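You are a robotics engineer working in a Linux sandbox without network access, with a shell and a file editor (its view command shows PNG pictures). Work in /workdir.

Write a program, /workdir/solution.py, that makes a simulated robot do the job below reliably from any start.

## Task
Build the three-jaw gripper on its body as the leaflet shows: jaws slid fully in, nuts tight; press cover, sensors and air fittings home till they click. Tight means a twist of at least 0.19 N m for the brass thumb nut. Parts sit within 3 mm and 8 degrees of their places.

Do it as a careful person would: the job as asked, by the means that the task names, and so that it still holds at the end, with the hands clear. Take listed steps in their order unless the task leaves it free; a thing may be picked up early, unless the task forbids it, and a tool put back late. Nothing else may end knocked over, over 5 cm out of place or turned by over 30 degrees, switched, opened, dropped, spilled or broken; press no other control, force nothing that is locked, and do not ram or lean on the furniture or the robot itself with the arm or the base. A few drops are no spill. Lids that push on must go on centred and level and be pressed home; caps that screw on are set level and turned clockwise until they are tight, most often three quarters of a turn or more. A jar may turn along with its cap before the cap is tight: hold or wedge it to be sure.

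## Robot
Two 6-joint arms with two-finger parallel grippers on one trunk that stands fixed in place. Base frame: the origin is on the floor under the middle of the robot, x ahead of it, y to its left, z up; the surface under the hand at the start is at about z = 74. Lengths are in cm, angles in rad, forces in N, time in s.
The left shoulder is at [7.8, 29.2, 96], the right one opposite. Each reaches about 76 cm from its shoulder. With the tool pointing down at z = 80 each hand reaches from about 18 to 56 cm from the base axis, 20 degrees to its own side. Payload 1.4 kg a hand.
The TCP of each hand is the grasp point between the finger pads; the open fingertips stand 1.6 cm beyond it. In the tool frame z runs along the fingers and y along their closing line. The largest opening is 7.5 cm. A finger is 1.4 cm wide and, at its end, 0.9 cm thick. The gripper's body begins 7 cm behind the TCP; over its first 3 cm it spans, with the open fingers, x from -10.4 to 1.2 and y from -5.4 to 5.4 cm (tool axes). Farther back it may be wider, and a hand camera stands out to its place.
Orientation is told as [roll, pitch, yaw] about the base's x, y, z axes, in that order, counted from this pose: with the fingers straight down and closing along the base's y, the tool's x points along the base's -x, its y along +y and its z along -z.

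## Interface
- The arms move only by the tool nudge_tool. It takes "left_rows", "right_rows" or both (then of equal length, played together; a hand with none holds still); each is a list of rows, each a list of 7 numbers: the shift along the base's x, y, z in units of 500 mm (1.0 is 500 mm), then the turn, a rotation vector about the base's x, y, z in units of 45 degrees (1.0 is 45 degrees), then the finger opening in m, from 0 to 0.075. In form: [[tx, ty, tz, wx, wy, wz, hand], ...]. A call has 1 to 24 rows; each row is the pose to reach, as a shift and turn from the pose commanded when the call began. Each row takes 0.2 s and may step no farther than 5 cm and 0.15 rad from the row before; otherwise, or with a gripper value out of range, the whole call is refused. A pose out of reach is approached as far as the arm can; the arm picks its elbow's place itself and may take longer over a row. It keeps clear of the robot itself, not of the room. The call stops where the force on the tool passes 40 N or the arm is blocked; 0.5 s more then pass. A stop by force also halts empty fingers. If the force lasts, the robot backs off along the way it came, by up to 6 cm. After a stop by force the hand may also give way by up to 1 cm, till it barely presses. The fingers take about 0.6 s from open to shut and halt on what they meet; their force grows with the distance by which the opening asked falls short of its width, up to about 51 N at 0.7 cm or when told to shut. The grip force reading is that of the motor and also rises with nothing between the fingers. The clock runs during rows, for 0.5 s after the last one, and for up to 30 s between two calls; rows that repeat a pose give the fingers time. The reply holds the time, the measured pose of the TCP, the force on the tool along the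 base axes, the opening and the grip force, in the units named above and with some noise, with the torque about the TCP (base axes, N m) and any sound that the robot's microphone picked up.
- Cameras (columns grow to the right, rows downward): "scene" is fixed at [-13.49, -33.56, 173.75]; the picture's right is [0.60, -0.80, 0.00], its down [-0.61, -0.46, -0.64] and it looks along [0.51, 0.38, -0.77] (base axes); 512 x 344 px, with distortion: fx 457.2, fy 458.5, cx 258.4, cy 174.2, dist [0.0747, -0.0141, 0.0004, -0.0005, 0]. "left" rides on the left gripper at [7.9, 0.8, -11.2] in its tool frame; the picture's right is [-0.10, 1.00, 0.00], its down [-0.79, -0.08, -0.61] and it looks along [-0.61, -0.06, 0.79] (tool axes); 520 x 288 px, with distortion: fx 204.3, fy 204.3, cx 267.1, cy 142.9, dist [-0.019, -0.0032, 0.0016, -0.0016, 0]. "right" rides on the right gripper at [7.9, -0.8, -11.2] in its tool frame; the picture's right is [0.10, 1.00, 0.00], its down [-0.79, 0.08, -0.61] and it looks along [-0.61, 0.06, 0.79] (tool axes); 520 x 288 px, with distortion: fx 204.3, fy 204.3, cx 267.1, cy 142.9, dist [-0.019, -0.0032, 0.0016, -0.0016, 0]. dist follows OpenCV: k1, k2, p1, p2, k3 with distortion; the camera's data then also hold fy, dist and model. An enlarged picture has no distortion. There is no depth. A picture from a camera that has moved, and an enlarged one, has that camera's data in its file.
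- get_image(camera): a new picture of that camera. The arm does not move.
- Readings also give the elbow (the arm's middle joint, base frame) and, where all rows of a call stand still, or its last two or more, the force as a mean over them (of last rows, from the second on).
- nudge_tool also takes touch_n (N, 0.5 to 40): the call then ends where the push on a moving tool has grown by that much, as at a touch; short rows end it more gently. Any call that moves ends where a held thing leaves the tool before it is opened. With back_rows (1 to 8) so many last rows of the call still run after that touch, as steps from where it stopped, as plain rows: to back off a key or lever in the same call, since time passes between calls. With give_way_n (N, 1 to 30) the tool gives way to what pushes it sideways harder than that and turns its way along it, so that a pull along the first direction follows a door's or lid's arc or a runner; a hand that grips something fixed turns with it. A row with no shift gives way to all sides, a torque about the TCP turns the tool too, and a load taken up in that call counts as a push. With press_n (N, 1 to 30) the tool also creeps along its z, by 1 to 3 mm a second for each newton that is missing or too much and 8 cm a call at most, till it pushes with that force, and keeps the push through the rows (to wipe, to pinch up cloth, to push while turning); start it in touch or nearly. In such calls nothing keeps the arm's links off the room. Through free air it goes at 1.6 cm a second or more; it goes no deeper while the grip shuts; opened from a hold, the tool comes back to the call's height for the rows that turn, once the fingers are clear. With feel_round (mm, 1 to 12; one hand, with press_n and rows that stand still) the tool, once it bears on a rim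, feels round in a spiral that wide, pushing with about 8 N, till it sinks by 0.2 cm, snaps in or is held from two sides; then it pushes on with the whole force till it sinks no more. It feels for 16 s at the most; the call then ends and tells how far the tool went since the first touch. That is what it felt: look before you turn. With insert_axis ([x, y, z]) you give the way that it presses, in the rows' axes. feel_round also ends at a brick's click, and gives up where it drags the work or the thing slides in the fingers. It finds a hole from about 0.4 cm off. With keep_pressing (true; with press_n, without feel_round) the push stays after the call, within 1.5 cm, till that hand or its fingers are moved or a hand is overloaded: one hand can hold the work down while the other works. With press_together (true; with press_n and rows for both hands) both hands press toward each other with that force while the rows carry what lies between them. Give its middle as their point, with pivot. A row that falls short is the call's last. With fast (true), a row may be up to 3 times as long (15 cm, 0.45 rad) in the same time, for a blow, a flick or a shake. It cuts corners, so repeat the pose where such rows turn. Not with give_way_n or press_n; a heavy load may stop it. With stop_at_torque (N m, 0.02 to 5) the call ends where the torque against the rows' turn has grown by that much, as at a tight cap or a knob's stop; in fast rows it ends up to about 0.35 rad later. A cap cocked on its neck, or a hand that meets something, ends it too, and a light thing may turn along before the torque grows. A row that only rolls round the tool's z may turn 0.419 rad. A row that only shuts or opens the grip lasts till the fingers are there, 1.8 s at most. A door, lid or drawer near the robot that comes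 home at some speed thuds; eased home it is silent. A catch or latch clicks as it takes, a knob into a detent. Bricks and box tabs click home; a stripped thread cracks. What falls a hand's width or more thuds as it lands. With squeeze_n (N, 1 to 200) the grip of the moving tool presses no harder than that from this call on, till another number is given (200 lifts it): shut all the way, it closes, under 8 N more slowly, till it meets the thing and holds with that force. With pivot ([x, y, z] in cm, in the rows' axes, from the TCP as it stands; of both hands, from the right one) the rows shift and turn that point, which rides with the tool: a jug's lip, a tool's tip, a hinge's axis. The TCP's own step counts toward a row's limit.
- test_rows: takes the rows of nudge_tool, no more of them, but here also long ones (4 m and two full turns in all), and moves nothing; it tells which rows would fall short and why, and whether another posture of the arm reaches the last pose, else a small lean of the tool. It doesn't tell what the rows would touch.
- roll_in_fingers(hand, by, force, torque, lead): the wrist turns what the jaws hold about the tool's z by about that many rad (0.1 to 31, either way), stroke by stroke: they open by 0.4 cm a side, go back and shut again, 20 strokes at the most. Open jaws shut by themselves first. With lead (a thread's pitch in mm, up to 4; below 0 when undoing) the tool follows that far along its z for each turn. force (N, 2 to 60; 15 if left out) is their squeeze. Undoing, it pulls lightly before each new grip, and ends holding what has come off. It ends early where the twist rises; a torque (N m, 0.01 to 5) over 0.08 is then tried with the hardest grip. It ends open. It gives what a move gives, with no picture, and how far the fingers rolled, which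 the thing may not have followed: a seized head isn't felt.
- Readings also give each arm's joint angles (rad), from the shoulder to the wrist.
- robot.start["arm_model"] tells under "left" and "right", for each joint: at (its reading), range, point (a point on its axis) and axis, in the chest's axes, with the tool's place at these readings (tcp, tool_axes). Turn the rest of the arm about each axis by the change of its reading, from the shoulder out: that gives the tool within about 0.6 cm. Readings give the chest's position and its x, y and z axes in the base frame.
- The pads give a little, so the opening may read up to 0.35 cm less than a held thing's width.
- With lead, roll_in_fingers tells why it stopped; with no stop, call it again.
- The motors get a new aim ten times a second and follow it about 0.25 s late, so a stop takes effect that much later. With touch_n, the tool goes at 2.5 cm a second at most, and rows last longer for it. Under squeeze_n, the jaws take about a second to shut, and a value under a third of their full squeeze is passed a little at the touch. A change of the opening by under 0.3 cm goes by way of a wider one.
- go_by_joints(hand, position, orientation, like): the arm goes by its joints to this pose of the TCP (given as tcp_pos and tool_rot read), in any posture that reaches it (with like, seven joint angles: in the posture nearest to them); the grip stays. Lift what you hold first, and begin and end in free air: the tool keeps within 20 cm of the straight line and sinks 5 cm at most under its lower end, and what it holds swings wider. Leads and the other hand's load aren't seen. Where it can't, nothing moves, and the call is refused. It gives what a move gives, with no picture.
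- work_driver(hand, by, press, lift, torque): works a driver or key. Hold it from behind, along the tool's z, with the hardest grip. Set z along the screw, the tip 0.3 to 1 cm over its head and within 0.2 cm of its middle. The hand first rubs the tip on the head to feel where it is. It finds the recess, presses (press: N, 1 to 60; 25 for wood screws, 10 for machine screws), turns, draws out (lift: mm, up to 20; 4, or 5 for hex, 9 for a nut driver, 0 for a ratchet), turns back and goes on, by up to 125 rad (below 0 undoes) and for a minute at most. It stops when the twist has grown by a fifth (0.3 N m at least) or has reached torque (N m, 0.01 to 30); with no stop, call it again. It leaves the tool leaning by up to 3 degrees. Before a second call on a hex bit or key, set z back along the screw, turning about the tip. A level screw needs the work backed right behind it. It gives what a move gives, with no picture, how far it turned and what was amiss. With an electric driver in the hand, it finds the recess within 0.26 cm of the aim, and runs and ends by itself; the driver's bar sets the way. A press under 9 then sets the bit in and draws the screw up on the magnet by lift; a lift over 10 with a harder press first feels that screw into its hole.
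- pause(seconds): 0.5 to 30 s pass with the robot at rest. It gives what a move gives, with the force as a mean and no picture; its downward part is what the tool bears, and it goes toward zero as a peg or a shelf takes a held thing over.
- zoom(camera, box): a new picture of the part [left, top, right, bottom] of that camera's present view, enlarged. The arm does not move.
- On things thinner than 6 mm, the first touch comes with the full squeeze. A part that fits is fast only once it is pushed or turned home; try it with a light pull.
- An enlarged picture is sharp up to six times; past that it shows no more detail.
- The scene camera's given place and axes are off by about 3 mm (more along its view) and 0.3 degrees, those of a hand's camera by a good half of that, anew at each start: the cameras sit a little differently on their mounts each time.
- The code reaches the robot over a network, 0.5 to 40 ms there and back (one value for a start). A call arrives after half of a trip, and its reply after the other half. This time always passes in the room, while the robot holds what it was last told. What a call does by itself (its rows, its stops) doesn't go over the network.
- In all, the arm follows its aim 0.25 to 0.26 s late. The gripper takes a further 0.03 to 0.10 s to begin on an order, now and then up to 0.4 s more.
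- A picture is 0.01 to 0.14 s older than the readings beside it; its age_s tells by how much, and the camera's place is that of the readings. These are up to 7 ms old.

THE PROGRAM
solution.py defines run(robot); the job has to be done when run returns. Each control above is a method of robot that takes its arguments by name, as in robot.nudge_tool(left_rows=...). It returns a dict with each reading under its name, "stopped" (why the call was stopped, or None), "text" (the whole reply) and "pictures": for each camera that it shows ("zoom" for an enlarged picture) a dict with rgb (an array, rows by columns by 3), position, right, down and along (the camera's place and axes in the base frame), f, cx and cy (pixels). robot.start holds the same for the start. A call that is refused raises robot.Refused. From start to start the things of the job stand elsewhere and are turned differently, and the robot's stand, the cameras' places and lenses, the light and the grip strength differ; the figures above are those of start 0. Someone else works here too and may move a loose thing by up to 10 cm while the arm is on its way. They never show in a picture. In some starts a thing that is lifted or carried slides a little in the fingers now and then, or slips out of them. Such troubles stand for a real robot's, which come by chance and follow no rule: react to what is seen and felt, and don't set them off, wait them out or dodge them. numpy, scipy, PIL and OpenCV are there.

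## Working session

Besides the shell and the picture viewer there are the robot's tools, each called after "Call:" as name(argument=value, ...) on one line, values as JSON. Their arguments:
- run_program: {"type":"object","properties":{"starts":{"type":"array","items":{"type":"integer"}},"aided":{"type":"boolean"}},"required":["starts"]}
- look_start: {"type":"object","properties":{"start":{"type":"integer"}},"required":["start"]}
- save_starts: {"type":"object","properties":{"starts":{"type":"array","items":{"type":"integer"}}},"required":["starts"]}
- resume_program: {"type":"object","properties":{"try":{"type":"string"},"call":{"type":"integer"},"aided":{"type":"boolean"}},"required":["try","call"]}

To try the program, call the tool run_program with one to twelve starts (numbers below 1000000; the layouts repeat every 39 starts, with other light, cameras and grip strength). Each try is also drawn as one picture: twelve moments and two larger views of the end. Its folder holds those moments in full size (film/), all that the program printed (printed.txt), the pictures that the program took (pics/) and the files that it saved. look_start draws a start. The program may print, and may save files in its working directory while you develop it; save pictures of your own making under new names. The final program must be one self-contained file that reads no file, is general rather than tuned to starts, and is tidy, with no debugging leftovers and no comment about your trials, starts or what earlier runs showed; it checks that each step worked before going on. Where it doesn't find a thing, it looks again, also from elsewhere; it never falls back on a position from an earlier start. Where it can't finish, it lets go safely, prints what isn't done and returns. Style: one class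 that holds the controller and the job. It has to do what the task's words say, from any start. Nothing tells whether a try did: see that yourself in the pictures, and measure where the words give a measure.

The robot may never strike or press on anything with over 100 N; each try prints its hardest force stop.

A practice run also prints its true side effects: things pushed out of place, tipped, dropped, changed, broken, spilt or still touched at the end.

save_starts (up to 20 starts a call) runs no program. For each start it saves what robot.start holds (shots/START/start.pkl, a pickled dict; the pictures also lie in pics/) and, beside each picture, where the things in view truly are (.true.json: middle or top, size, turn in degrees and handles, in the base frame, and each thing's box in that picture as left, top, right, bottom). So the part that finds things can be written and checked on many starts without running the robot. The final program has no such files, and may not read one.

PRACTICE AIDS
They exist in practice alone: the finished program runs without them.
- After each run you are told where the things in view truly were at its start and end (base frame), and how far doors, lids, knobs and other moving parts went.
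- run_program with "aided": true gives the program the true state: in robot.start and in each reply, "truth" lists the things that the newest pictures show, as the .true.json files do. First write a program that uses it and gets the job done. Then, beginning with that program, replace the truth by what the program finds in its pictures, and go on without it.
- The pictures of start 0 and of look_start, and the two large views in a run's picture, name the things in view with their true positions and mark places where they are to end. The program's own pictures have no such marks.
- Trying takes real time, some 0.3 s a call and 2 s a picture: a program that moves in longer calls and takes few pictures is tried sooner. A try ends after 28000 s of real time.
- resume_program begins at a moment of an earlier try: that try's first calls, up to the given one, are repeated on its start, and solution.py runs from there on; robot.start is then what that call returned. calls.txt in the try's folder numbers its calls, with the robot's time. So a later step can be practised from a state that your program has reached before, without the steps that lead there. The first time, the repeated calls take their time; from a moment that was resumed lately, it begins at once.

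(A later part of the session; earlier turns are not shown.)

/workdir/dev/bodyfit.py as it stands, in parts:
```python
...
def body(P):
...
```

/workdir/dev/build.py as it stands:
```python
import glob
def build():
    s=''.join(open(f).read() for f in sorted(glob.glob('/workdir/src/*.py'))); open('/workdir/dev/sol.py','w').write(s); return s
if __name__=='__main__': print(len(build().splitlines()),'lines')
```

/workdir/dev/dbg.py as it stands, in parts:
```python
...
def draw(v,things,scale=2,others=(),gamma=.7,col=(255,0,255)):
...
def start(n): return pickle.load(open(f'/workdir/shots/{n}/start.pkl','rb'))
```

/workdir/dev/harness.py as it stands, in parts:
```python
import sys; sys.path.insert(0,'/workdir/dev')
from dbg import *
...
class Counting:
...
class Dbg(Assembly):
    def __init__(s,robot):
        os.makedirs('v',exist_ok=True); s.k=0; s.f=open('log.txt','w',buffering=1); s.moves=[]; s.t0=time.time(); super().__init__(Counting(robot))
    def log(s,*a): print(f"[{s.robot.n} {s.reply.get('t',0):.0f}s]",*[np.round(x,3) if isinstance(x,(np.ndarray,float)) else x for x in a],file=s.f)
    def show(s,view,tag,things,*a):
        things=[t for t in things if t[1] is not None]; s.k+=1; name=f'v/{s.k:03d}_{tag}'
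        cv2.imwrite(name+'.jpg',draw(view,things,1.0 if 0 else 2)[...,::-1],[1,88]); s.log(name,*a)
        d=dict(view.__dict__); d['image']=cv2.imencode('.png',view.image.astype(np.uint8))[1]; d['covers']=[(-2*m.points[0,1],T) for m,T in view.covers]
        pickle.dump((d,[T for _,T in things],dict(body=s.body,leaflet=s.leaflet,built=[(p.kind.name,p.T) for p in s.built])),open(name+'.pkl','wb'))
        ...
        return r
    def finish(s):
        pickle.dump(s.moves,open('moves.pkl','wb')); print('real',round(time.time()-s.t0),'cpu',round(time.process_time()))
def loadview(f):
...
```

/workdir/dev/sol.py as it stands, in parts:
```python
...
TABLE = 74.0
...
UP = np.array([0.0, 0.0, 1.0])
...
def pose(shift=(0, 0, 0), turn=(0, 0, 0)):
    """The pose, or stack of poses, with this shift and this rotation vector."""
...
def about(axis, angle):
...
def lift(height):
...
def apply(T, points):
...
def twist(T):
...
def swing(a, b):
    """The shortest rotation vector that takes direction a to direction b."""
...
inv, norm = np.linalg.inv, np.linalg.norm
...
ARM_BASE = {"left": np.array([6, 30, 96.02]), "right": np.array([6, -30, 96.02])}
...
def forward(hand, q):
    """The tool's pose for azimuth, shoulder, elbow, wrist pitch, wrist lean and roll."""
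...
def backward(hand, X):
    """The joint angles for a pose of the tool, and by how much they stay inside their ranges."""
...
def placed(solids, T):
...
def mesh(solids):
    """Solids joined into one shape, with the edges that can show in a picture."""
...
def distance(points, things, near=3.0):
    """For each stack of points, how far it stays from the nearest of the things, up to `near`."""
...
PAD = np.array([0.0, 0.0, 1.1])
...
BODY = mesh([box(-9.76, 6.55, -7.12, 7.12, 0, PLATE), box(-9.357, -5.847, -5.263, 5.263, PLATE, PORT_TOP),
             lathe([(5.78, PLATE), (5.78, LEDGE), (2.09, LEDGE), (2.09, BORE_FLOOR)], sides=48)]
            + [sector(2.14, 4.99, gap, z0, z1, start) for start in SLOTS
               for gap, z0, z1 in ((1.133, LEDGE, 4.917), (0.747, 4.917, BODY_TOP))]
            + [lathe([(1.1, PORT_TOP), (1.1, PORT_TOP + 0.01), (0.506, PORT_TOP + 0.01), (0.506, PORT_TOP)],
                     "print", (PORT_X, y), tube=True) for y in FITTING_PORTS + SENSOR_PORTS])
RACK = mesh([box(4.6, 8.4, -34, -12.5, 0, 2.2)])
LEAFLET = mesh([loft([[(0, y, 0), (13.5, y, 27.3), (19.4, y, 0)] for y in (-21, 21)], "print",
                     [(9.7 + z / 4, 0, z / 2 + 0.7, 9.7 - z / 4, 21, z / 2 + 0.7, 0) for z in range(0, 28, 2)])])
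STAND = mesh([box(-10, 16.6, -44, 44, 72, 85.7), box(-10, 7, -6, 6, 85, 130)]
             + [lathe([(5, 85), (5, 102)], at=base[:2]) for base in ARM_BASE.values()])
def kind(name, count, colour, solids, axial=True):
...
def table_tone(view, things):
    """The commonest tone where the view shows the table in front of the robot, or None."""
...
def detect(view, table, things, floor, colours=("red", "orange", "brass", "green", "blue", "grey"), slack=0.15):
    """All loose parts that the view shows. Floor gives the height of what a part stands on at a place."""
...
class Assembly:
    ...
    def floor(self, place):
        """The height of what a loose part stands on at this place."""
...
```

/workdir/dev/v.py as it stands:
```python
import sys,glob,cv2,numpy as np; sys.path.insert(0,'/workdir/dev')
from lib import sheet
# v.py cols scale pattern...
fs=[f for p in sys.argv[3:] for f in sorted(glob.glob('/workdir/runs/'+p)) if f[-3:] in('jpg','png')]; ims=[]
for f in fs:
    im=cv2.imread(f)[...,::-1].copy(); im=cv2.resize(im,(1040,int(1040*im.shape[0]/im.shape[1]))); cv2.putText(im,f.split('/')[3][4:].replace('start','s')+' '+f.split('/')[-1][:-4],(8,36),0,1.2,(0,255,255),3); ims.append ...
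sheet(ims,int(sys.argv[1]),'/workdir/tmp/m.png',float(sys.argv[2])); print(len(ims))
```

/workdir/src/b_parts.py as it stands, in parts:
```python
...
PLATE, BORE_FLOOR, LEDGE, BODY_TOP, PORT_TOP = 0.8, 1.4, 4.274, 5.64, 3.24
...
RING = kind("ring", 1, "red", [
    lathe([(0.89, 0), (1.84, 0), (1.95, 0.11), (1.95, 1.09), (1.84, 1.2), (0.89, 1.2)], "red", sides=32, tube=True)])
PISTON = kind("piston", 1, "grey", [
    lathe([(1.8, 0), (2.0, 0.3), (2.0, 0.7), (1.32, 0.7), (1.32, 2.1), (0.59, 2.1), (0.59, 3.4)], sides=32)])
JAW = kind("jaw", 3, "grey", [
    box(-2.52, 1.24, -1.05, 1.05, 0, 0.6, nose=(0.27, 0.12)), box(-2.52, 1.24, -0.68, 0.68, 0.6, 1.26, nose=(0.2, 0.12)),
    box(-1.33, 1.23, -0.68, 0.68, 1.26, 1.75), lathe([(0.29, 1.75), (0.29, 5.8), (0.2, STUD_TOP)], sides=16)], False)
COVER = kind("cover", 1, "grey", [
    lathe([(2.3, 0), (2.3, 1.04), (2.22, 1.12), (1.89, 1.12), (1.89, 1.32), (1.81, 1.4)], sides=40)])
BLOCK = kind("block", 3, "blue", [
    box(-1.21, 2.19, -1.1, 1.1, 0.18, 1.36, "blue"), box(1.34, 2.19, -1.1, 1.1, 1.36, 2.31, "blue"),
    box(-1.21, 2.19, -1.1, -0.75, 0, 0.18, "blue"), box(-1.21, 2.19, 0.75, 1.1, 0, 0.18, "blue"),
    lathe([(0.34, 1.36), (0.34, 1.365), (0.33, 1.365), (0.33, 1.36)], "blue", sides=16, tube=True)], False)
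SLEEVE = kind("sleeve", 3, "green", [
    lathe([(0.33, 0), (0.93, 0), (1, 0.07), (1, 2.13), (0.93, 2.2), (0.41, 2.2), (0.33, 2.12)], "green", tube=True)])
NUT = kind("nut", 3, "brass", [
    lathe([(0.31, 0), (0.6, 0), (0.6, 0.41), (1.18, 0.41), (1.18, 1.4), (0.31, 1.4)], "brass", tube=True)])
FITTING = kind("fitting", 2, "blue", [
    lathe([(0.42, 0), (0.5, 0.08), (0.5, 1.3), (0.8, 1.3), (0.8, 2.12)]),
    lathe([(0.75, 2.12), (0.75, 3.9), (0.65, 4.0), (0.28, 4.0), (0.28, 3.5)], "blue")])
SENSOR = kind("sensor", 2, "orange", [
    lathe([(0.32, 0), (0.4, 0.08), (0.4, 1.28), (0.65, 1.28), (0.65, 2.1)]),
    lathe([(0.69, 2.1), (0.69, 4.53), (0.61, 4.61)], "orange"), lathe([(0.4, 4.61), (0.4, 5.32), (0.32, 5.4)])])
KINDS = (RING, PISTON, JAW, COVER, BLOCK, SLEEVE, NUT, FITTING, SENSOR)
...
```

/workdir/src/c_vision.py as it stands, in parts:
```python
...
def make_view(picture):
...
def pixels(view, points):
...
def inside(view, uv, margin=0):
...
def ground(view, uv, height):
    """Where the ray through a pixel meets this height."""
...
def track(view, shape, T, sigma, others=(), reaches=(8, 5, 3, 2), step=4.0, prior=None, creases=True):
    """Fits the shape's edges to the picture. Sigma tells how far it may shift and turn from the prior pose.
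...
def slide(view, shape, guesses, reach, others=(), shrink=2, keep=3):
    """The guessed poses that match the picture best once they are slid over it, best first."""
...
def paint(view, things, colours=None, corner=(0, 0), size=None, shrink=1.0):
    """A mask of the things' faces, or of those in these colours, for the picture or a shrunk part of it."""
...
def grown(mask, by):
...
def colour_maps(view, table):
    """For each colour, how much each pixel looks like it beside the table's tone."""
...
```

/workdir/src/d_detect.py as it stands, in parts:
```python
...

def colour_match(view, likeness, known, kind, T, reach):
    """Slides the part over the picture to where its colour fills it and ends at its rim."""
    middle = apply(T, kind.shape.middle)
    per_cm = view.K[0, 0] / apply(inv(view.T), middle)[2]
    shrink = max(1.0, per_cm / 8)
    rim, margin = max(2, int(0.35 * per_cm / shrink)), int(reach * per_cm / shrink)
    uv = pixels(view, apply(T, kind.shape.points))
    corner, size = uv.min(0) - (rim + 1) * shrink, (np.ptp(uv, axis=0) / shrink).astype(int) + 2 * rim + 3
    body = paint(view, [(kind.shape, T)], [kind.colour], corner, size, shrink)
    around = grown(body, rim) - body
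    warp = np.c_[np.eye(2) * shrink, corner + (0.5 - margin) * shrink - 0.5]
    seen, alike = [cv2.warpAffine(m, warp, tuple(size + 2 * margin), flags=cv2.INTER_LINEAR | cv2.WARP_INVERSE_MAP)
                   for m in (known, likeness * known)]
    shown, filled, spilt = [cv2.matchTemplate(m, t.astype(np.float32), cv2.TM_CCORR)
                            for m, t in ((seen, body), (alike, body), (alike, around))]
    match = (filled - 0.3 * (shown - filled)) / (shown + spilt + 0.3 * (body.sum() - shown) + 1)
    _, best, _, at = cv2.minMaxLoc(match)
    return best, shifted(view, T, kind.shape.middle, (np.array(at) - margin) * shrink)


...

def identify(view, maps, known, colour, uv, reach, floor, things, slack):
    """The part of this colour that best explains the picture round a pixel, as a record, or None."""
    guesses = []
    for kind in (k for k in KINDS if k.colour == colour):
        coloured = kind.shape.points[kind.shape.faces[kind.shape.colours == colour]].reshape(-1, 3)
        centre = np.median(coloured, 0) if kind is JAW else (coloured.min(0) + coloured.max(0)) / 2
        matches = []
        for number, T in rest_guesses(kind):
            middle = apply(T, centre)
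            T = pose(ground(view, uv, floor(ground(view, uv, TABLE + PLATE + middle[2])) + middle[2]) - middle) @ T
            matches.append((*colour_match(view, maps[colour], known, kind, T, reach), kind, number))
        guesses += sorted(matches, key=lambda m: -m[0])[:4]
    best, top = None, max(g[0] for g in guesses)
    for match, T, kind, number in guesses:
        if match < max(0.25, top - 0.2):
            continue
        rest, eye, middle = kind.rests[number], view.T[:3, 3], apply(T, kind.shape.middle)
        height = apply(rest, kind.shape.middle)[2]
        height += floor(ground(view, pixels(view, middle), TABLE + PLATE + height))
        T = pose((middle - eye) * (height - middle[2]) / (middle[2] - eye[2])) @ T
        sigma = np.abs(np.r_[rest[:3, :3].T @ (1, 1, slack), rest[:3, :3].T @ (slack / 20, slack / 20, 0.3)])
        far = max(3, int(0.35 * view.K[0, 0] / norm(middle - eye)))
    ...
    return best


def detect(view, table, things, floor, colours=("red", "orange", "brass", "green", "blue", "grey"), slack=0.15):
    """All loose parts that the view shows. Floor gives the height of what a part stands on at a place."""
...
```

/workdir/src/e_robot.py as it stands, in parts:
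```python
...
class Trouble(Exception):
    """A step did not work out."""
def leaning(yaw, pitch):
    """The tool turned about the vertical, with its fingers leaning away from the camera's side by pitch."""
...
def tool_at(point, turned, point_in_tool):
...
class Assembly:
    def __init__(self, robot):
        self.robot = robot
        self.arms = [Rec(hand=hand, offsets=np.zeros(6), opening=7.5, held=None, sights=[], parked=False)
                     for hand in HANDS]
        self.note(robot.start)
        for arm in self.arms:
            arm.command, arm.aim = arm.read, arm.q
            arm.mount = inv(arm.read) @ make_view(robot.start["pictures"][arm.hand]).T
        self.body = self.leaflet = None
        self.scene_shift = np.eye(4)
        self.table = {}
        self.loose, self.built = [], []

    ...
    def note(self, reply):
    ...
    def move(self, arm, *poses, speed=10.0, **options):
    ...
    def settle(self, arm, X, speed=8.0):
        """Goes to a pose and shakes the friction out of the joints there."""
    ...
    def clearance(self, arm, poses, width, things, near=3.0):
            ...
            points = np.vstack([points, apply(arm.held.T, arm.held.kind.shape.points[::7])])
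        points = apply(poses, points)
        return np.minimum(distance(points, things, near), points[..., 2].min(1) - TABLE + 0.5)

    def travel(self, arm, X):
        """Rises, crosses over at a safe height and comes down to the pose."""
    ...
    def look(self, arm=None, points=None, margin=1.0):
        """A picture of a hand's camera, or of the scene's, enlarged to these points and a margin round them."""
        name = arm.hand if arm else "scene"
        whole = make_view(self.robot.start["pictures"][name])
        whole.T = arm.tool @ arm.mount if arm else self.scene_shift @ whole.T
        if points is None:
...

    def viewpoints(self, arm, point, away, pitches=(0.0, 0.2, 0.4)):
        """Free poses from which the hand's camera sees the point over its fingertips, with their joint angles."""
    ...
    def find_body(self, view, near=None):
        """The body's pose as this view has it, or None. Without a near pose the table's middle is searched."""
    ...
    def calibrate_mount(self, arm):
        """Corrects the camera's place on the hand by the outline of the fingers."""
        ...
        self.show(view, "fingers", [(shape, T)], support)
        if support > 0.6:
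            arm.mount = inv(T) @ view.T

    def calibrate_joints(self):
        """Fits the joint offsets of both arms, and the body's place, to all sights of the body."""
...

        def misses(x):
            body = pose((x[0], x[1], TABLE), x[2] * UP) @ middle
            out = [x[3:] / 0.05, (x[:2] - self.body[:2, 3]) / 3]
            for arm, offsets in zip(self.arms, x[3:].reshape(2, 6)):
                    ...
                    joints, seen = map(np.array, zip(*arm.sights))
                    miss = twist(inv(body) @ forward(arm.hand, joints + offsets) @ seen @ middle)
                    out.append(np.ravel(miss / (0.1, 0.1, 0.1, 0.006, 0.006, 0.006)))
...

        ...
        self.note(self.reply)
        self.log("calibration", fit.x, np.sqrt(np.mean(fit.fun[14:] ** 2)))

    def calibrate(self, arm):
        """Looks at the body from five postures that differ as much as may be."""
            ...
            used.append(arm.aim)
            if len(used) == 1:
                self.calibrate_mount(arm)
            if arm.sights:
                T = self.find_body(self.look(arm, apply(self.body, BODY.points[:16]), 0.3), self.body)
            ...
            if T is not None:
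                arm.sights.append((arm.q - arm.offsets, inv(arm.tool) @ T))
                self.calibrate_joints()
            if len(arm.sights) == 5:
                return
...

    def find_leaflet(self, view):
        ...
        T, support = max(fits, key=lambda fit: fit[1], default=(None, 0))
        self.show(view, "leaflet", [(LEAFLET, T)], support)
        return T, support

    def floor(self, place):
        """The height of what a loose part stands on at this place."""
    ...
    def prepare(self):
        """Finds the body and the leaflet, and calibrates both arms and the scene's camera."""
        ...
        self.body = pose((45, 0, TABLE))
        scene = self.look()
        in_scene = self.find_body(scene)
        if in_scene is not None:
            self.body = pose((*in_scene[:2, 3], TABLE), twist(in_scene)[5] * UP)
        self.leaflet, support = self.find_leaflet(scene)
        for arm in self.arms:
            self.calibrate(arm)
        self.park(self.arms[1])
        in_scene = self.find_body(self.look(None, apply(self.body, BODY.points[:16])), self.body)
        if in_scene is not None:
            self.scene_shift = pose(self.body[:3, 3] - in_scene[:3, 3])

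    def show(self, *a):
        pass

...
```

View /workdir/tmp/m.png

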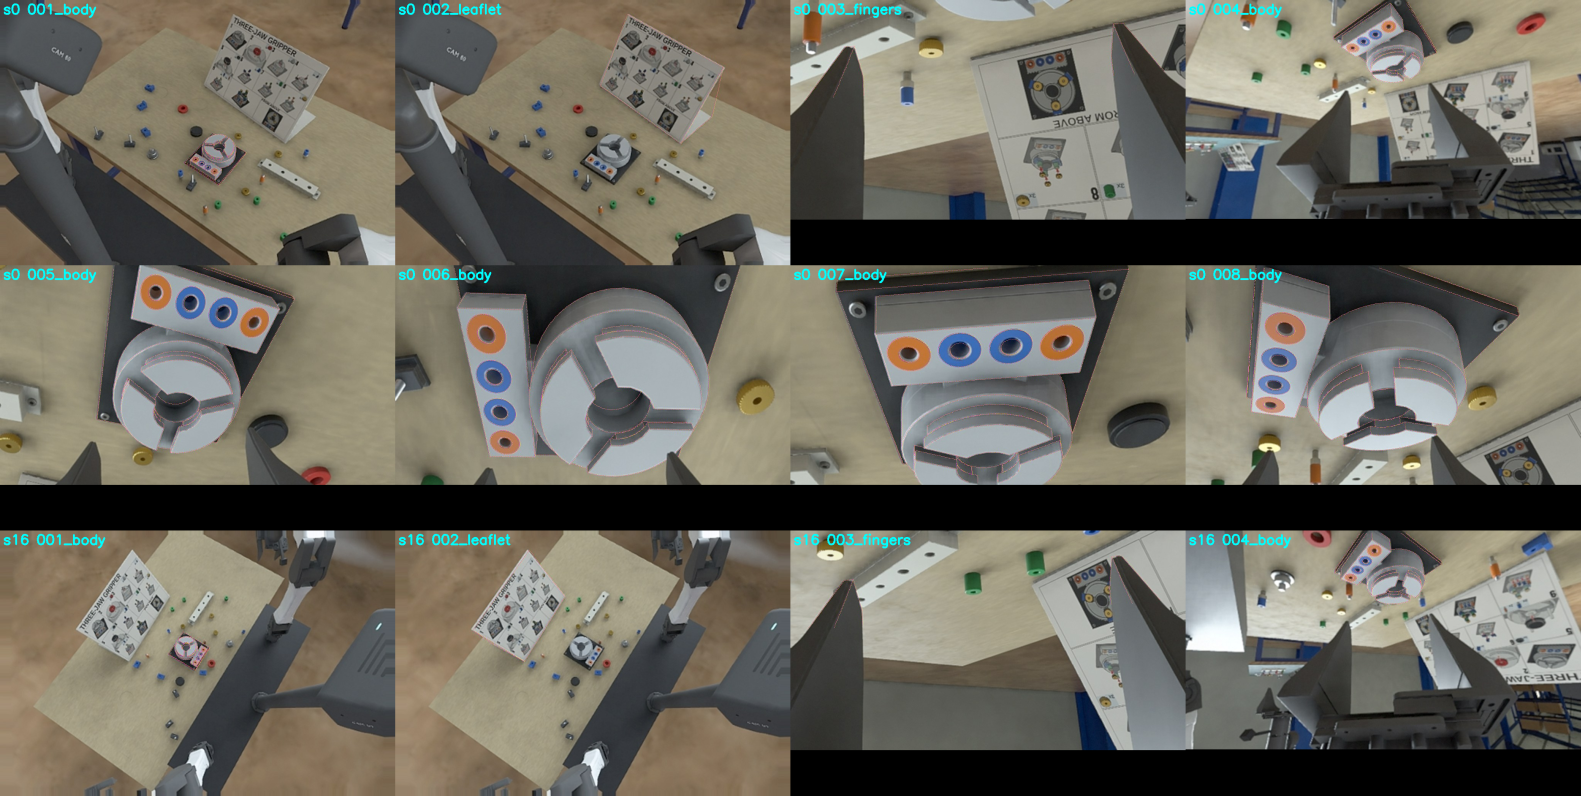

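```bash
cd /workdir; cat > dev/tdet.py <<'E'
from harness import *
import json
names={'red':'ring','steel':'piston','dark':'jaw','blue':'block','green':'sleeve','black':'cover','brass':'nut','orange':'sensor'}
ims=[]
for d in sorted(glob.glob('runs/'+sys.argv[1])):
    n=int(d.split('start')[1]); tr=start(n%39); tr=[x for f in glob.glob(f'shots/{n%39}/pics/*.true.json') for x in json.load(open(f))['things']]
    tone={}; print(d)
    for f in sorted(glob.glob(d+'/v/*scan.pkl')):
        v,_,w=loadview(f); th=[(BODY,w.body),(RACK,w.body),(LEAFLET,w.leaflet),(STAND,np.eye(4))]; t=time.time()
        x=table_tone(v,th); tone[v.name]=x if x is not None else tone[v.name]
        if v.name=='scene' and v.K[0,0]<600: continue
        s=Rec(body=w.body); F=detect(v,tone[v.name],th,lambda p:Assembly.floor(s,p)); out=[]
        for p in F:
            c=apply(p.T,p.kind.shape.middle); e=[(norm(c[:2]-x['centre'][:2]),x) for x in tr if names[x['name'].split()[0]]==p.kind.name]; e=min(e,key=lambda a:a[0]) if e else (99,None)
            bad=e[0]>2.5 or (not p.kind.axial and abs((np.degrees(twist(p.T)[5])-e[1]['yaw']+180)%360-180)>15)
            out.append(f"{p.kind.name[:3]}{'L' if p.rest else ''}{p.score*100:.0f}"+(f'?({c[0]:.0f},{c[1]:.0f})' if bad else ''))
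        if out: print(' ',f[-12:-9],v.name[0],'%.0f %.1fs'%(v.K[0,0],time.time()-t),' '.join(out))
        cv2.imwrite(f[:-3]+'jpg',draw(v,[(p.kind.shape,p.T) for p in F])[...,::-1])
E
python3 dev/tdet.py '014_start[07]'; python3 dev/v.py 4 .38 '014_start7/v/001*' '014_start35/v/001*' '014_start7/v/01[89]*' '014_start7/v/02[1239]*' '014_start7/v/03[0-3]*'
```

```text
runs/014_start0
  017 s 931 1.4s sen42?(48,-12) sen38 nut77 nut80 nut76 sle77 sle73 fit74?(67,-19)
  018 s 1131 1.9s sen48?(48,-12) sen44 nut76 sle76 sle74 fit71?(34,10) jaw69
  019 s 1361 1.3s sen43 sle75 fit73?(34,10) pis75 jaw70
  020 s 1620 1.3s blo69 jaw58 pis72
  021 s 1141 0.4s sen47?(48,-12) nut78 sle76
  022 s 1373 1.2s sen49?(48,-12) sen44 nut74 nut78 sle75 sle75 fit76?(67,-19)
  023 s 1596 1.3s nut74 nut57 blo68 fit74?(34,10) cov62 pis71 jaw66
  024 s 1887 1.4s rin79 blo68 blo75 blo69 jaw60
  025 s 1374 0.7s nut77 fit76?(67,-19)
  026 s 1637 0.5s sen49?(48,-12) nut74 nut76 fit76?(67,-19)
  027 s 1878 0.4s rin73 nut75 cov62
  028 s 2153 0.9s rin78 blo75 blo76
  029 l 204 4.0s nut53 fit64?(34,10) blo66 blo64 blo57 jaw36 pis64 jaw55 jaw46 cov39
  030 l 204 1.9s rin68 nut66 blo66 fitL26?(53,76) blo58 cov50
  031 l 204 1.6s rin72 senL46?(49,-14) nut82 nut69 sle62 sleL48 cov44
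  032 l 204 2.3s rin73 senL28?(51,-16) nut65 sleL43 blo58 fit68?(34,10) pis58 jaw47 cov43
  033 r 204 1.0s sen39?(47,-13) nut66 nut55 nut58 sleL45 sle67 sle70
  034 r 204 1.7s sen45?(48,-13) nut65 fitL31?(52,-76) fit56?(66,-19) jaw25?(55,-28)
  035 r 204 2.1s rin65 sen29?(49,-13) nut68 nut57 fit67?(34,9) blo49 fit59?(67,-19) blo62 blo48 cov45 pis25?(54,69)
  036 r 204 1.2s sen26 nut59 sle73 sle69 sle69 fit56?(67,-19) jaw42 jaw27?(29,46)
runs/014_start7
  017 s 2756 1.8s sen68?(32,-3) nut45 sle42 sle55 blo27?(46,-57) fit61?(19,-25) fit63?(23,-8) blo26?(48,-72)
  018 s 2723 1.4s sen72?(32,-3) nut34 sle55 sle61 sle68 fit64?(19,-25) fit64?(23,-8) jaw27
  019 s 2299 1.4s senL29?(33,-12) sleL32 sle67 blo50 jaw43 cov30
  020 s 1654 1.5s rin75 blo65 blo64 fitL30?(39,47) jaw38 cov57?(30,19)
  021 s 2731 1.0s sen69?(32,-3) nut53 nut41 sle54
  022 s 2563 1.2s nut52 nut27 nut30 sle59 fitL37?(61,-55) fitL35?(53,-55) fitL32?(48,-55)
  023 s 1986 0.8s nut26 blo64 jaw46
  024 s 1375 1.0s fitL42?(33,37) blo69 jaw49 jaw64
  025 s 2785 0.5s nut49
  026 s 2272 0.4s nut26
  027 s 1734 0.4s jaw56
  028 s 1175 1.7s nut46 fitL55?(33,38) blo67 fitL32?(34,33) jaw34?(38,25) jaw66
  029 l 204 2.5s rin74 nut55 blo70 blo72 blo57 cov54 jaw49 jaw52?(55,41)
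  030 l 204 0.5s jaw70
  031 l 204 1.1s sen28 nut77 nut71 nut36 sleL45 fitL30?(54,-78)
  032 l 204 1.4s nut56 sle75 sle66 fitL43?(23,-12) fit62?(19,-25) jaw28?(29,21) jaw65
  033 r 204 1.5s nut69 sle61
  034 r 204 1.0s nut71
  035 r 204 1.2s senL43 nut60 jaw33?(56,-17) jaw34 jaw37
  036 r 204 2.4s rin56 senL43 nut71 nut68 nut49 sle70 sle66 sle62 fit70?(23,-8) blo49 jaw37 cov34 pis51
12
```

View /workdir/tmp/m.png

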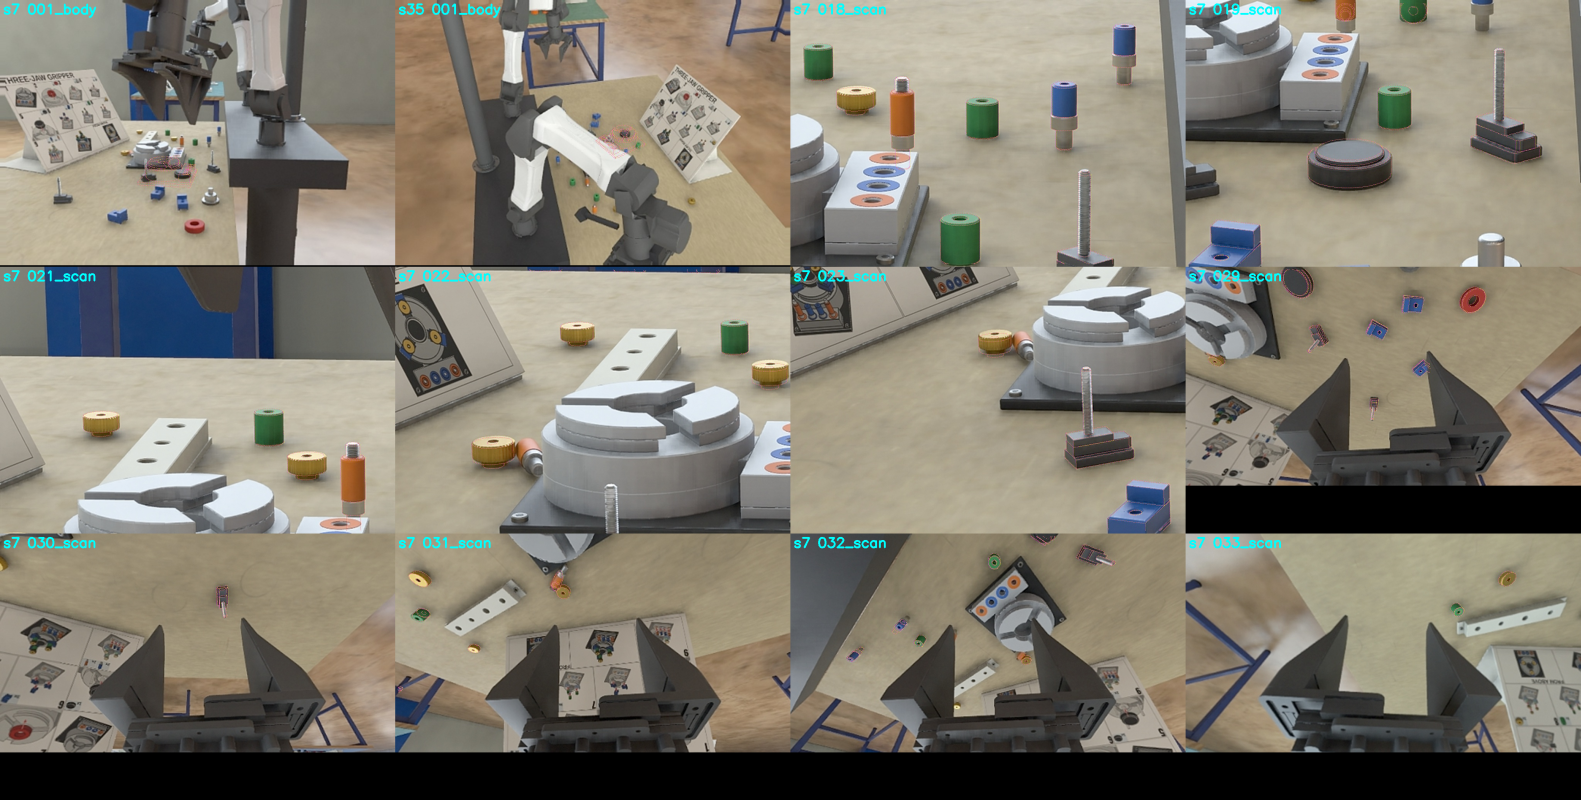

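```bash
cd /workdir; python3 - <<'E'
import re
s=open('/workdir/src/d_detect.py').read()
a=s.index("def detect(")
s=s[:a]+'''def open_ground(view, colour, things):
    """Where in the picture this colour would tell of a loose part."""
    masking = [(shape, T) for shape, T in things if colour == "grey" or {colour, "print"} & set(shape.colours)]
    blocked = paint(view, masking, None if colour == "grey" else [colour, "print"]) | paint(view, view.covers)
    return 1 - grown(blocked, 1 + view.K[0, 0] / 250).astype(np.float32)


def blobs(view, likeness, least):
    """Patches of a colour that are about a part's size, as their pixel, their place and their span."""
    mask = cv2.morphologyEx((likeness > 0.5).astype(np.uint8), cv2.MORPH_OPEN, np.ones((2, 2)))
    _, _, boxes, centres = cv2.connectedComponentsWithStats(mask)
    for size, uv in zip(boxes[1:], centres[1:]):
        place = ground(view, uv, TABLE + 1.2)
        per_cm = view.K[0, 0] / apply(inv(view.T), place)[2]
        area, span = size[4] / per_cm ** 2, size[2:4].max() / per_cm
        if per_cm > 3 and least < area < 50 and span < 14 and 16 < place[0] < 85 and abs(place[1]) < 66:
            yield uv, place, span


'''
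s=s.replace("def identify(view, maps, known, colour, uv, reach, floor, things, slack):","def identify(view, likeness, known, colour, uv, reach, floor, things, slack):").replace("maps[colour]","likeness")
open('/workdir/src/d_detect.py','w').write(s)

s=open('/workdir/src/e_robot.py').read()
s=s.replace("held=None, sights=[], parked=False)","held=None, sights=[], parked=False,\n                         mounted=False)")
s=s.replace("            arm.mount = inv(T) @ view.T\n","            arm.mount, arm.mounted = inv(T) @ view.T, True\n")
s=s.replace("if support > 0.6:\n            arm.mount","if support > 0.75:\n            arm.mount")
s=s.replace("""            if len(used) == 1:
                self.calibrate_mount(arm)
""","")
s=s.replace("""                arm.sights.append((arm.q - arm.offsets, inv(arm.tool) @ T))
                self.calibrate_joints()
""","""                arm.sights.append((arm.q - arm.offsets, inv(arm.tool @ arm.mount) @ T))
                if not arm.mounted and len(used) > 1:
                    self.calibrate_mount(arm)
                self.calibrate_joints()
                if len(arm.sights) in (1, 5):
                    self.find_leaflet(self.look(arm))
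""")
s=s.replace("forward(arm.hand, joints + offsets) @ seen @ middle","forward(arm.hand, joints + offsets) @ arm.mount @ seen @ middle")
s=s.replace("out = [x[3:] / 0.05, (x[:2] - self.body[:2, 3]) / 3]","out = [x[3:] / 0.05, (x[:3] - self.body_hint[0]) / self.body_hint[1]]")
s=s.replace("fit.fun[14:]","fit.fun[15:]")
s=s.replace("""        self.show(view, "leaflet", [(LEAFLET, T)], support)
        return T, support
""","""        self.show(view, "leaflet", [(LEAFLET, T)], support)
        if support > self.leaflet_support:
            self.leaflet, self.leaflet_support = T, support
""")
s=s.replace("""        self.scene_shift = np.eye(4)
""","""        self.body_hint, self.leaflet_support = ((45, 0, 0), (10, 10, 0.1)), 0.0
""").replace("arm.tool @ arm.mount if arm else self.scene_shift @ whole.T","arm.tool @ arm.mount if arm else whole.T")
a=s.index("        scene = self.look()\n"); b=s.index("    def show(")
s=s[:a]+'''        scene = self.look()
        seen = self.find_body(scene)
        if seen is not None:
            seen = self.find_body(self.look(None, apply(seen, BODY.points[:16])), seen)
        if seen is not None:
            self.body = pose((*seen[:2, 3], TABLE), twist(seen)[5] * UP)
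            self.body_hint = twist(seen)[[0, 1, 5]], (0.5, 0.5, 0.006)
        self.find_leaflet(scene)
        for arm in self.arms:
            self.calibrate(arm)

'''
s=s.replace("""        return np.minimum(distance(points, things, near), points[..., 2].min(1) - TABLE + 0.5)
""","""        return np.minimum(distance(points, things, near), (points[..., 2] - TABLE + over_table).min(1))
""").replace("        points = apply(poses, points)\n","        over_table, points = np.where(points[:, 2] > 0, 0.6, -0.3), apply(poses, points)\n")
open('/workdir/src/e_robot.py','w').write(s)

s=open('/workdir/src/b_parts.py').read()
s=s.rstrip()+'''

# Where a part may be pinched: the pads' point on it, its width there, and the turns about its axis (None: any).
RING.holds = [((0, 0, 1.15), 3.9, None)]
PISTON.holds = [((0, 0, 2.95), 1.18, None)]
JAW.holds = [((0, 0, 2.75), 0.6, None)]
COVER.holds = [((0, 0, 0.95), 4.6, None)]
BLOCK.holds = [((0.2, 0, 1.05), 2.2, (0, np.pi)), ((0.49, 0, 1.05), 3.4, (np.pi / 2, -np.pi / 2))]
SLEEVE.holds = [((0, 0, 1.6), 2.0, None)]
NUT.holds = [((0, 0, 1.05), 2.4, None)]
FITTING.holds = [((0, 0, 3.2), 1.5, None)]
SENSOR.holds = [((0, 0, 3.9), 1.38, None)]


'''
open('/workdir/src/b_parts.py','w').write(s)
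E
cat > src/f_map.py <<'E'
    # ---- keeping track of the loose parts

    def colours(self, view):
        tone = table_tone(view, self.things())
        if tone is not None and (view.K[0, 0] < 300 or view.name not in self.table):
            self.table[view.name] = tone
        return colour_maps(view, self.table.get(view.name, np.array([0.08, -0.25, 4.9])))

    def inspect(self, arm, colour, place, but=None):
        """Enlarges a place and tells which part of this colour is there, as this camera has it, or None."""
        view = self.look(arm, place[None], 3.6 if colour in ("grey", "orange", "blue") else 2.6)
        things = [thing for thing in self.things(but)]
        likeness, known = self.colours(view)[colour], open_ground(view, colour, things)
        near = sorted(blobs(view, likeness * known, 0.6), key=lambda blob: norm(blob[1] - place))[:2]
        found = [identify(view, likeness, known, colour, uv, 0.3 * span, self.floor, things, 0.3)
                 for uv, spot, span in near if norm(spot - place) < 4.5]
        found = [part for part in found if part and part.score > 0.33]
        if but is not None:
            found = [part for part in found if part.kind is but.kind] or found
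        self.show(view, "inspect", [(p.kind.shape, p.T) for p in found], [(p.kind.name, p.rest, round(p.score, 2)) for p in found])
        return min(found, key=lambda part: norm(part.T[:2, 3] - place[:2]), default=None)

    def enter(self, part):
        """Puts a part on the list of loose ones, in place of any that it overlaps."""
        middle = apply(part.T, part.kind.shape.middle)
        same = [p for p in self.loose if norm((apply(p.T, p.kind.shape.middle) - middle)[:2])
                < (1.9 if p.kind.colour == part.kind.colour else 0.8)]
        self.loose = [p for p in self.loose if not any(p is q for q in same)] + [part]
        return part

    def scan(self, arm):
        """Takes a wide picture, drops the parts that are gone and looks closely at what is new."""
        view = self.look(arm)
        maps = self.colours(view)
        for part in list(self.loose):
            shape, colour = part.kind.shape, part.kind.colour
            mine = paint(view, [(shape, part.T)], [colour]) > 0
            others = paint(view, view.covers + self.things(part)) > 0
            if mine.sum() > 60 and inside(view, pixels(view, apply(part.T, shape.points))).all():
                if others[mine].mean() < 0.2 and maps[colour][mine & ~others].mean() < 0.12:
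                    self.loose = [p for p in self.loose if p is not part]
        for colour, likeness in maps.items():
            known = open_ground(view, colour, self.things())
            known *= 1 - grown(paint(view, [(p.kind.shape, p.T) for p in self.loose
                                            if colour in p.kind.shape.colours]), 5)
            for _, place, _ in blobs(view, likeness * known, 2.5 if colour == "grey" else 0.8):
                if norm(place[:2] - view.T[:2, 3]) < 1.7 * (view.T[2, 3] - TABLE) + 4:
                    part = self.inspect(arm, colour, place)
                    if part:
                        self.enter(part)
        self.show(view, "scan", [(p.kind.shape, p.T) for p in self.loose], len(self.loose))

    def missing(self, kind):
        return kind.count - sum(part.kind is kind for part in self.built + self.loose)

    def survey(self, kinds, shift=0.0):
        """Looks over the table, place by place, till none of these kinds is missing."""
        x = self.body[0, 3] + shift
        places = [(-14, 12), (10, 12), (-14, 36), (8, 36), (-22, 24), (18, 26), (-4, 48)]
        for arm in sorted(self.arms, key=lambda a: a.parked):
            side = np.sign(ARM_BASE[arm.hand][1])
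            for k, (dx, y) in enumerate(places):
                if not any(self.missing(kind) > 0 for kind in kinds):
                    return
                poses, joints = self.viewpoints(arm, np.array([max(x + dx, 24), side * (y + shift), TABLE]), 31,
                                                (-0.4, -0.2, 0, 0.2, 0.4, 0.6))
                if len(poses):
                    self.travel(arm, poses[np.argmin(0.5 * np.abs(joints[:, 5]) - poses[:, 2, 0])])
                    self.scan(arm)

    # ---- planning grips

    def grips(self, kind):
        """Poses of the tool in the part's frame, with the widths to pinch and how little each is liked."""
        poses, widths, dislike = [], [], []
        for point, width, turns in kind.holds:
            turns = turns or ([0.0] if kind.axial else np.arange(0, 2 * np.pi, np.pi / 12))
            for pitch in np.radians([-55, -45, -35, -25, -15, -5, 5, 12, 18, 24, 30, 36, 42]):
                poses += list(tool_at(np.array(point), leaning(np.array(turns), pitch), PAD))
                widths += [width] * len(turns)
                dislike += [2.5 * (pitch - 0.25) ** 2] * len(turns)
        return Rec(poses=np.array(poses), widths=np.array(widths), dislike=np.array(dislike))

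    def options(self, kind, grips, places, spare, things):
        """For each arm and grip, the cost and the tool's pose of the best way to hold the part at its places.

        The first place is where the fingers open or shut, the others lie on the way there."""
        spins = about(2, np.arange(0, 2 * np.pi, np.pi / 18) if kind.axial else np.zeros(1))
        poses = np.array(places)[:, None, None] @ spins[None, None] @ grips.poses[None, :, None]
        level = np.abs(poses[0, ..., 2, 1]) < 0.3
        reach = np.array([backward(arm.hand, poses)[1].min(0) for arm in self.arms])
        tried = level & (reach.max(0) > 0.08)
        room = np.full(tried.shape, -1.0)
        for width in np.unique(grips.widths):
            these = tried & (grips.widths == width)[:, None]
            if these.any():
                room[these] = np.min([self.clearance(None, P[these], width + spare, things, 1.5) for P in poses], 0)
        cost = (0.15 / np.maximum(room, 0.02) + 0.08 / np.maximum(reach - 0.05, 0.01)
                + 5 * poses[0, ..., 2, 1] ** 2 + np.where((room > 0.02) & (reach > 0.08), 0, np.inf))
        best = cost.argmin(2)
        return cost.min(2), poses[0][np.arange(len(grips.poses)), best]

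    def take_options(self, part, grips):
        places = [lift(h) @ part.T for h in (0, 2.5, 6)]
        return self.options(part.kind, grips, places, 1.2, self.things(part))

    def plan(self, parts, goals):
        """The cheapest way to bring one of the parts to one of the goals with a single grip, or None."""
        kind, best = parts[0].kind, None
        grips = self.grips(kind)
        puts = [self.options(kind, grips, goal.way, 0.6, self.things()) for goal in goals]
        for part in parts:
            take_cost, take = self.take_options(part, grips)
            for goal, (put_cost, put) in zip(goals, puts):
                cost = take_cost + put_cost + grips.dislike
                a, g = np.unravel_index(cost.argmin(), cost.shape)
                if np.isfinite(cost[a, g]) and (best is None or cost[a, g] < best.cost):
                    best = Rec(cost=cost[a, g], arm=self.arms[a], part=part, goal=goal, take=take[a, g], put=put[a, g],
                               width=grips.widths[g])
        return best

    # ---- taking

    def take(self, plan):
        """Looks at the part from close by, grips it and lifts it. Returns the plan it came to, or None."""
        part = plan.part
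        for _ in range(4):
            arm, kind = plan.arm, part.kind
            top = apply(part.T, kind.shape.points)[:, 2].max()
            hover = lift(max(5.0, top + 3.4 - plan.take[2, 3])) @ plan.take
            arm.opening = min(plan.width + 1.2, 7.5)
            self.travel(arm, hover)
            self.scan(arm)
            middle = apply(part.T, kind.shape.middle)
            listed = min((p for p in self.loose if p.kind is kind), default=None,
                         key=lambda p: norm(apply(p.T, kind.shape.middle) - middle))
            if listed is None or norm(apply(listed.T, kind.shape.middle) - middle) > 5:
                return None
            self.loose = [p for p in self.loose if p is not listed]
            part = self.inspect(arm, kind.colour, apply(listed.T, kind.shape.middle), listed)
            if part is None or self.enter(part).kind is not kind:
                return None
            grip = inv(plan.part.T) @ plan.take
            again = self.plan([part], [plan.goal])
            if again is None:
                return None
            plan = again
            away = twist(inv(hover) @ lift(hover[2, 3] - plan.take[2, 3]) @ plan.take)
            if plan.arm is arm and norm(away[:3]) < 3 and norm(away[3:]) < 0.5:
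                break
        else:
            return None
        arm.opening = min(plan.width + 1.2, 7.5)
        self.move(arm, lift(hover[2, 3] - plan.take[2, 3]) @ plan.take, lift(0.6) @ plan.take)
        for _ in range(3):
            self.settle(arm, plan.take)
            miss = apply(arm.tool, PAD) - apply(plan.take, PAD)
            self.log("take", kind.name, arm.hand, "miss", miss, "pitch", np.degrees(np.arcsin(-plan.take[2, 0])), plan.cost)
            if norm(miss) < 0.15:
                break
        held = inv(arm.tool) @ part.T
        self.grip(arm, 0, 2, squeeze_n=200)
        self.log("gripped", arm.width, plan.width, self.reply[arm.hand + "_finger_force"], apply(arm.tool, PAD) - apply(plan.take, PAD))
        if not -0.45 < arm.width - plan.width < 0.2:
            self.grip(arm, plan.width + 1.2)
            self.move(arm, lift(6) @ plan.take)
            return None
        pinch = apply(inv(part.T) @ plan.take, PAD)
        arm.held = Rec(kind=kind, T=pose((0, -apply(held, pinch)[1], 0)) @ held, width=plan.width, pinch=pinch)
        self.loose = [p for p in self.loose if p is not part]
        self.move(arm, lift(5) @ plan.take)
        return plan

    def measure_held(self, arm):
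        """Finds the part between the fingers afresh."""
        held, shape = arm.held, arm.held.kind.shape
        T = arm.tool @ held.T
        view = self.look(arm, apply(T, shape.points), 0.5)
        at_pinch = pose(held.pinch)
        guesses = [T @ at_pinch @ pose(turn=a * inv(held.T)[:3, 1]) @ inv(at_pinch) for a in (0, -0.12, 0.12)]
        sigma = (0.15, 0.15, 0.15, 0.05, 0.05, 0.1)
        fits = [track(view, shape, G, sigma, reaches=(10, 7, 4, 3, 2)) for G in [T] + slide(view, shape, guesses, 60, keep=2)]
        T, support = max(fits, key=lambda fit: fit[1])
        self.show(view, "held", [(shape, T)], support, twist(inv(arm.tool) @ T @ inv(held.T)), apply(inv(arm.tool) @ T, held.pinch))
        held.T = inv(arm.tool) @ T
        return support

    def measure_body(self, arm, around):
        """The body's pose as this hand's camera has it from where it is now."""
        view = self.look(arm, apply(self.body, np.array(around, float))[None], 4.5)
        if arm.held:
            view.covers.append((arm.held.kind.shape, arm.tool @ arm.held.T))
        shape = mesh(BODY.solids + [s for p in self.built for s in placed(p.kind.shape.solids, inv(self.body) @ p.T)])
        others = [(p.kind.shape, p.T) for p in self.loose]
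        sigma = (0.3, 0.3, 0.3, 0.01, 0.01, 0.01)
        T, support = track(view, shape, slide(view, shape, [self.body], 36, others)[0], sigma, others, (8, 5, 3, 2, 2))
        self.show(view, "body", [(shape, T)], support, twist(inv(self.body) @ T))
        if support < 0.45:
            raise Trouble("the body is not seen well")
        arm.sights.append((arm.q - arm.offsets, inv(view.T) @ T))
        return T

    def holding_at(self, arm, place):
        """The tool's pose that brings the held part to a place; a round part keeps its turn."""
        now = forward(arm.hand, arm.aim) @ arm.held.T
        if arm.held.kind.axial:
            place = pose(place[:3, 3]) @ pose(turn=swing(now[:3, 2], place[:3, 2])) @ pose(-now[:3, 3]) @ now
        return place @ inv(arm.held.T)

    def off(self, arm, place, point=(0, 0, 0)):
        """How far a point of the held part is from where it is to be, along the place's axes."""
        return apply(inv(place) @ arm.tool @ arm.held.T, np.array(point, float)) - point

    def show(self, *a):
        pass

    def log(self, *a):
        pass

E
python3 dev/build.py
python3 - <<'E'
s=open('/workdir/dev/harness.py').read()
s=s.replace("d['covers']=[(-2*m.points[0,1],T) for m,T in view.covers]","d['covers']=[(-2*m.points[0,1],T) for m,T in view.covers[:1]]")
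s=s.replace("pickle.dump(s.moves,open('moves.pkl','wb'));","pickle.dump((s.moves,[(a.sights,a.mount,a.offsets) for a in s.arms],s.body),open('moves.pkl','wb'));")
s=s.replace("    def finish(s):","""    def checkpoint(s,tag):
        K={k.name:k for k in KINDS}; d={k:v for k,v in s.__dict__.items() if k not in('robot','f','moves','t0','reply')}
        pickle.dump(d,open(f'cp_{tag}.pkl','wb')); s.log('CHECKPOINT',tag)
    def restore(s,f):
        K={k.name:k for k in KINDS}; d=pickle.load(open(glob.glob('/workdir/runs/'+f)[0],'rb')); rep=s.reply; s.__dict__.update(d)
        for p in s.loose+s.built+[a.held for a in s.arms if a.held]: p.kind=K[p.kind.name]
        s.note(rep)
    def finish(s):""")
open('/workdir/dev/harness.py','w').write(s)
s=open('/workdir/src/e_robot.py').read()
s=s.replace("""        self.note(robot.start)
""","""        self.note(robot.start)
        self.cameras = {name: make_view(picture) for name, picture in robot.start["pictures"].items()}
""").replace("""make_view(robot.start["pictures"][arm.hand]).T""","self.cameras[arm.hand].T").replace("""        whole = make_view(self.robot.start["pictures"][name])
""","""        whole = self.cameras[name]
""")
open('/workdir/src/e_robot.py','w').write(s)
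s=open('/workdir/dev/harness.py').read()
s=s.replace("super().__init__(Counting(robot))","c=Counting(robot); c.start={**c.start,'pictures':c.start['pictures'] if len(c.start.get('pictures',{}))==3 else start(0)['pictures']}; super().__init__(c)")
open('/workdir/dev/harness.py','w').write(s)
E
python3 dev/build.py
cat > solution.py <<'E'
import sys; sys.path.insert(0,'/workdir/dev')
from harness import *
def put(s,kind,z,z0):
    goal=Rec(way=[s.body@lift(h) for h in (z0,z0+3,z0+6)])
    plan=s.take(s.plan([p for p in s.loose if p.kind is kind],[goal])); arm=plan.arm
    s.travel(arm,lift(3)@plan.put)
    s.measure_held(arm); B=s.measure_body(arm,(0,0,5))
    s.settle(arm,s.holding_at(arm,B@lift(BODY_TOP+.5)))
    s.measure_held(arm); B=s.measure_body(arm,(0,0,5)); s.log('off',s.off(arm,B))
    s.settle(arm,s.holding_at(arm,B@lift(BODY_TOP+.3))); s.log('off',s.off(arm,B))
    s.move(arm,s.holding_at(arm,B@lift(z)),speed=3); s.log('off',s.off(arm,B),arm.force)
    s.settle(arm,s.holding_at(arm,B@lift(z))); s.log('off',s.off(arm,B),arm.force); s.measure_held(arm)
    s.grip(arm,arm.held.width+.6); arm.held=None
    s.move(arm,lift(7)@arm.tool); s.measure_body(arm,(0,0,4)); return arm
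def run(robot):
    s=Dbg(robot)
    try:
        s.prepare(); s.survey(KINDS); s.log([(k.name,s.missing(k)) for k in KINDS if s.missing(k)]); s.checkpoint('a')
        put(s,RING,5.2,5.4); put(s,PISTON,2.65,4); s.checkpoint('b')
    except Exception: traceback.print_exc(file=sys.stdout)
    s.finish()
E
```

```text
1092 lines
1093 lines
```

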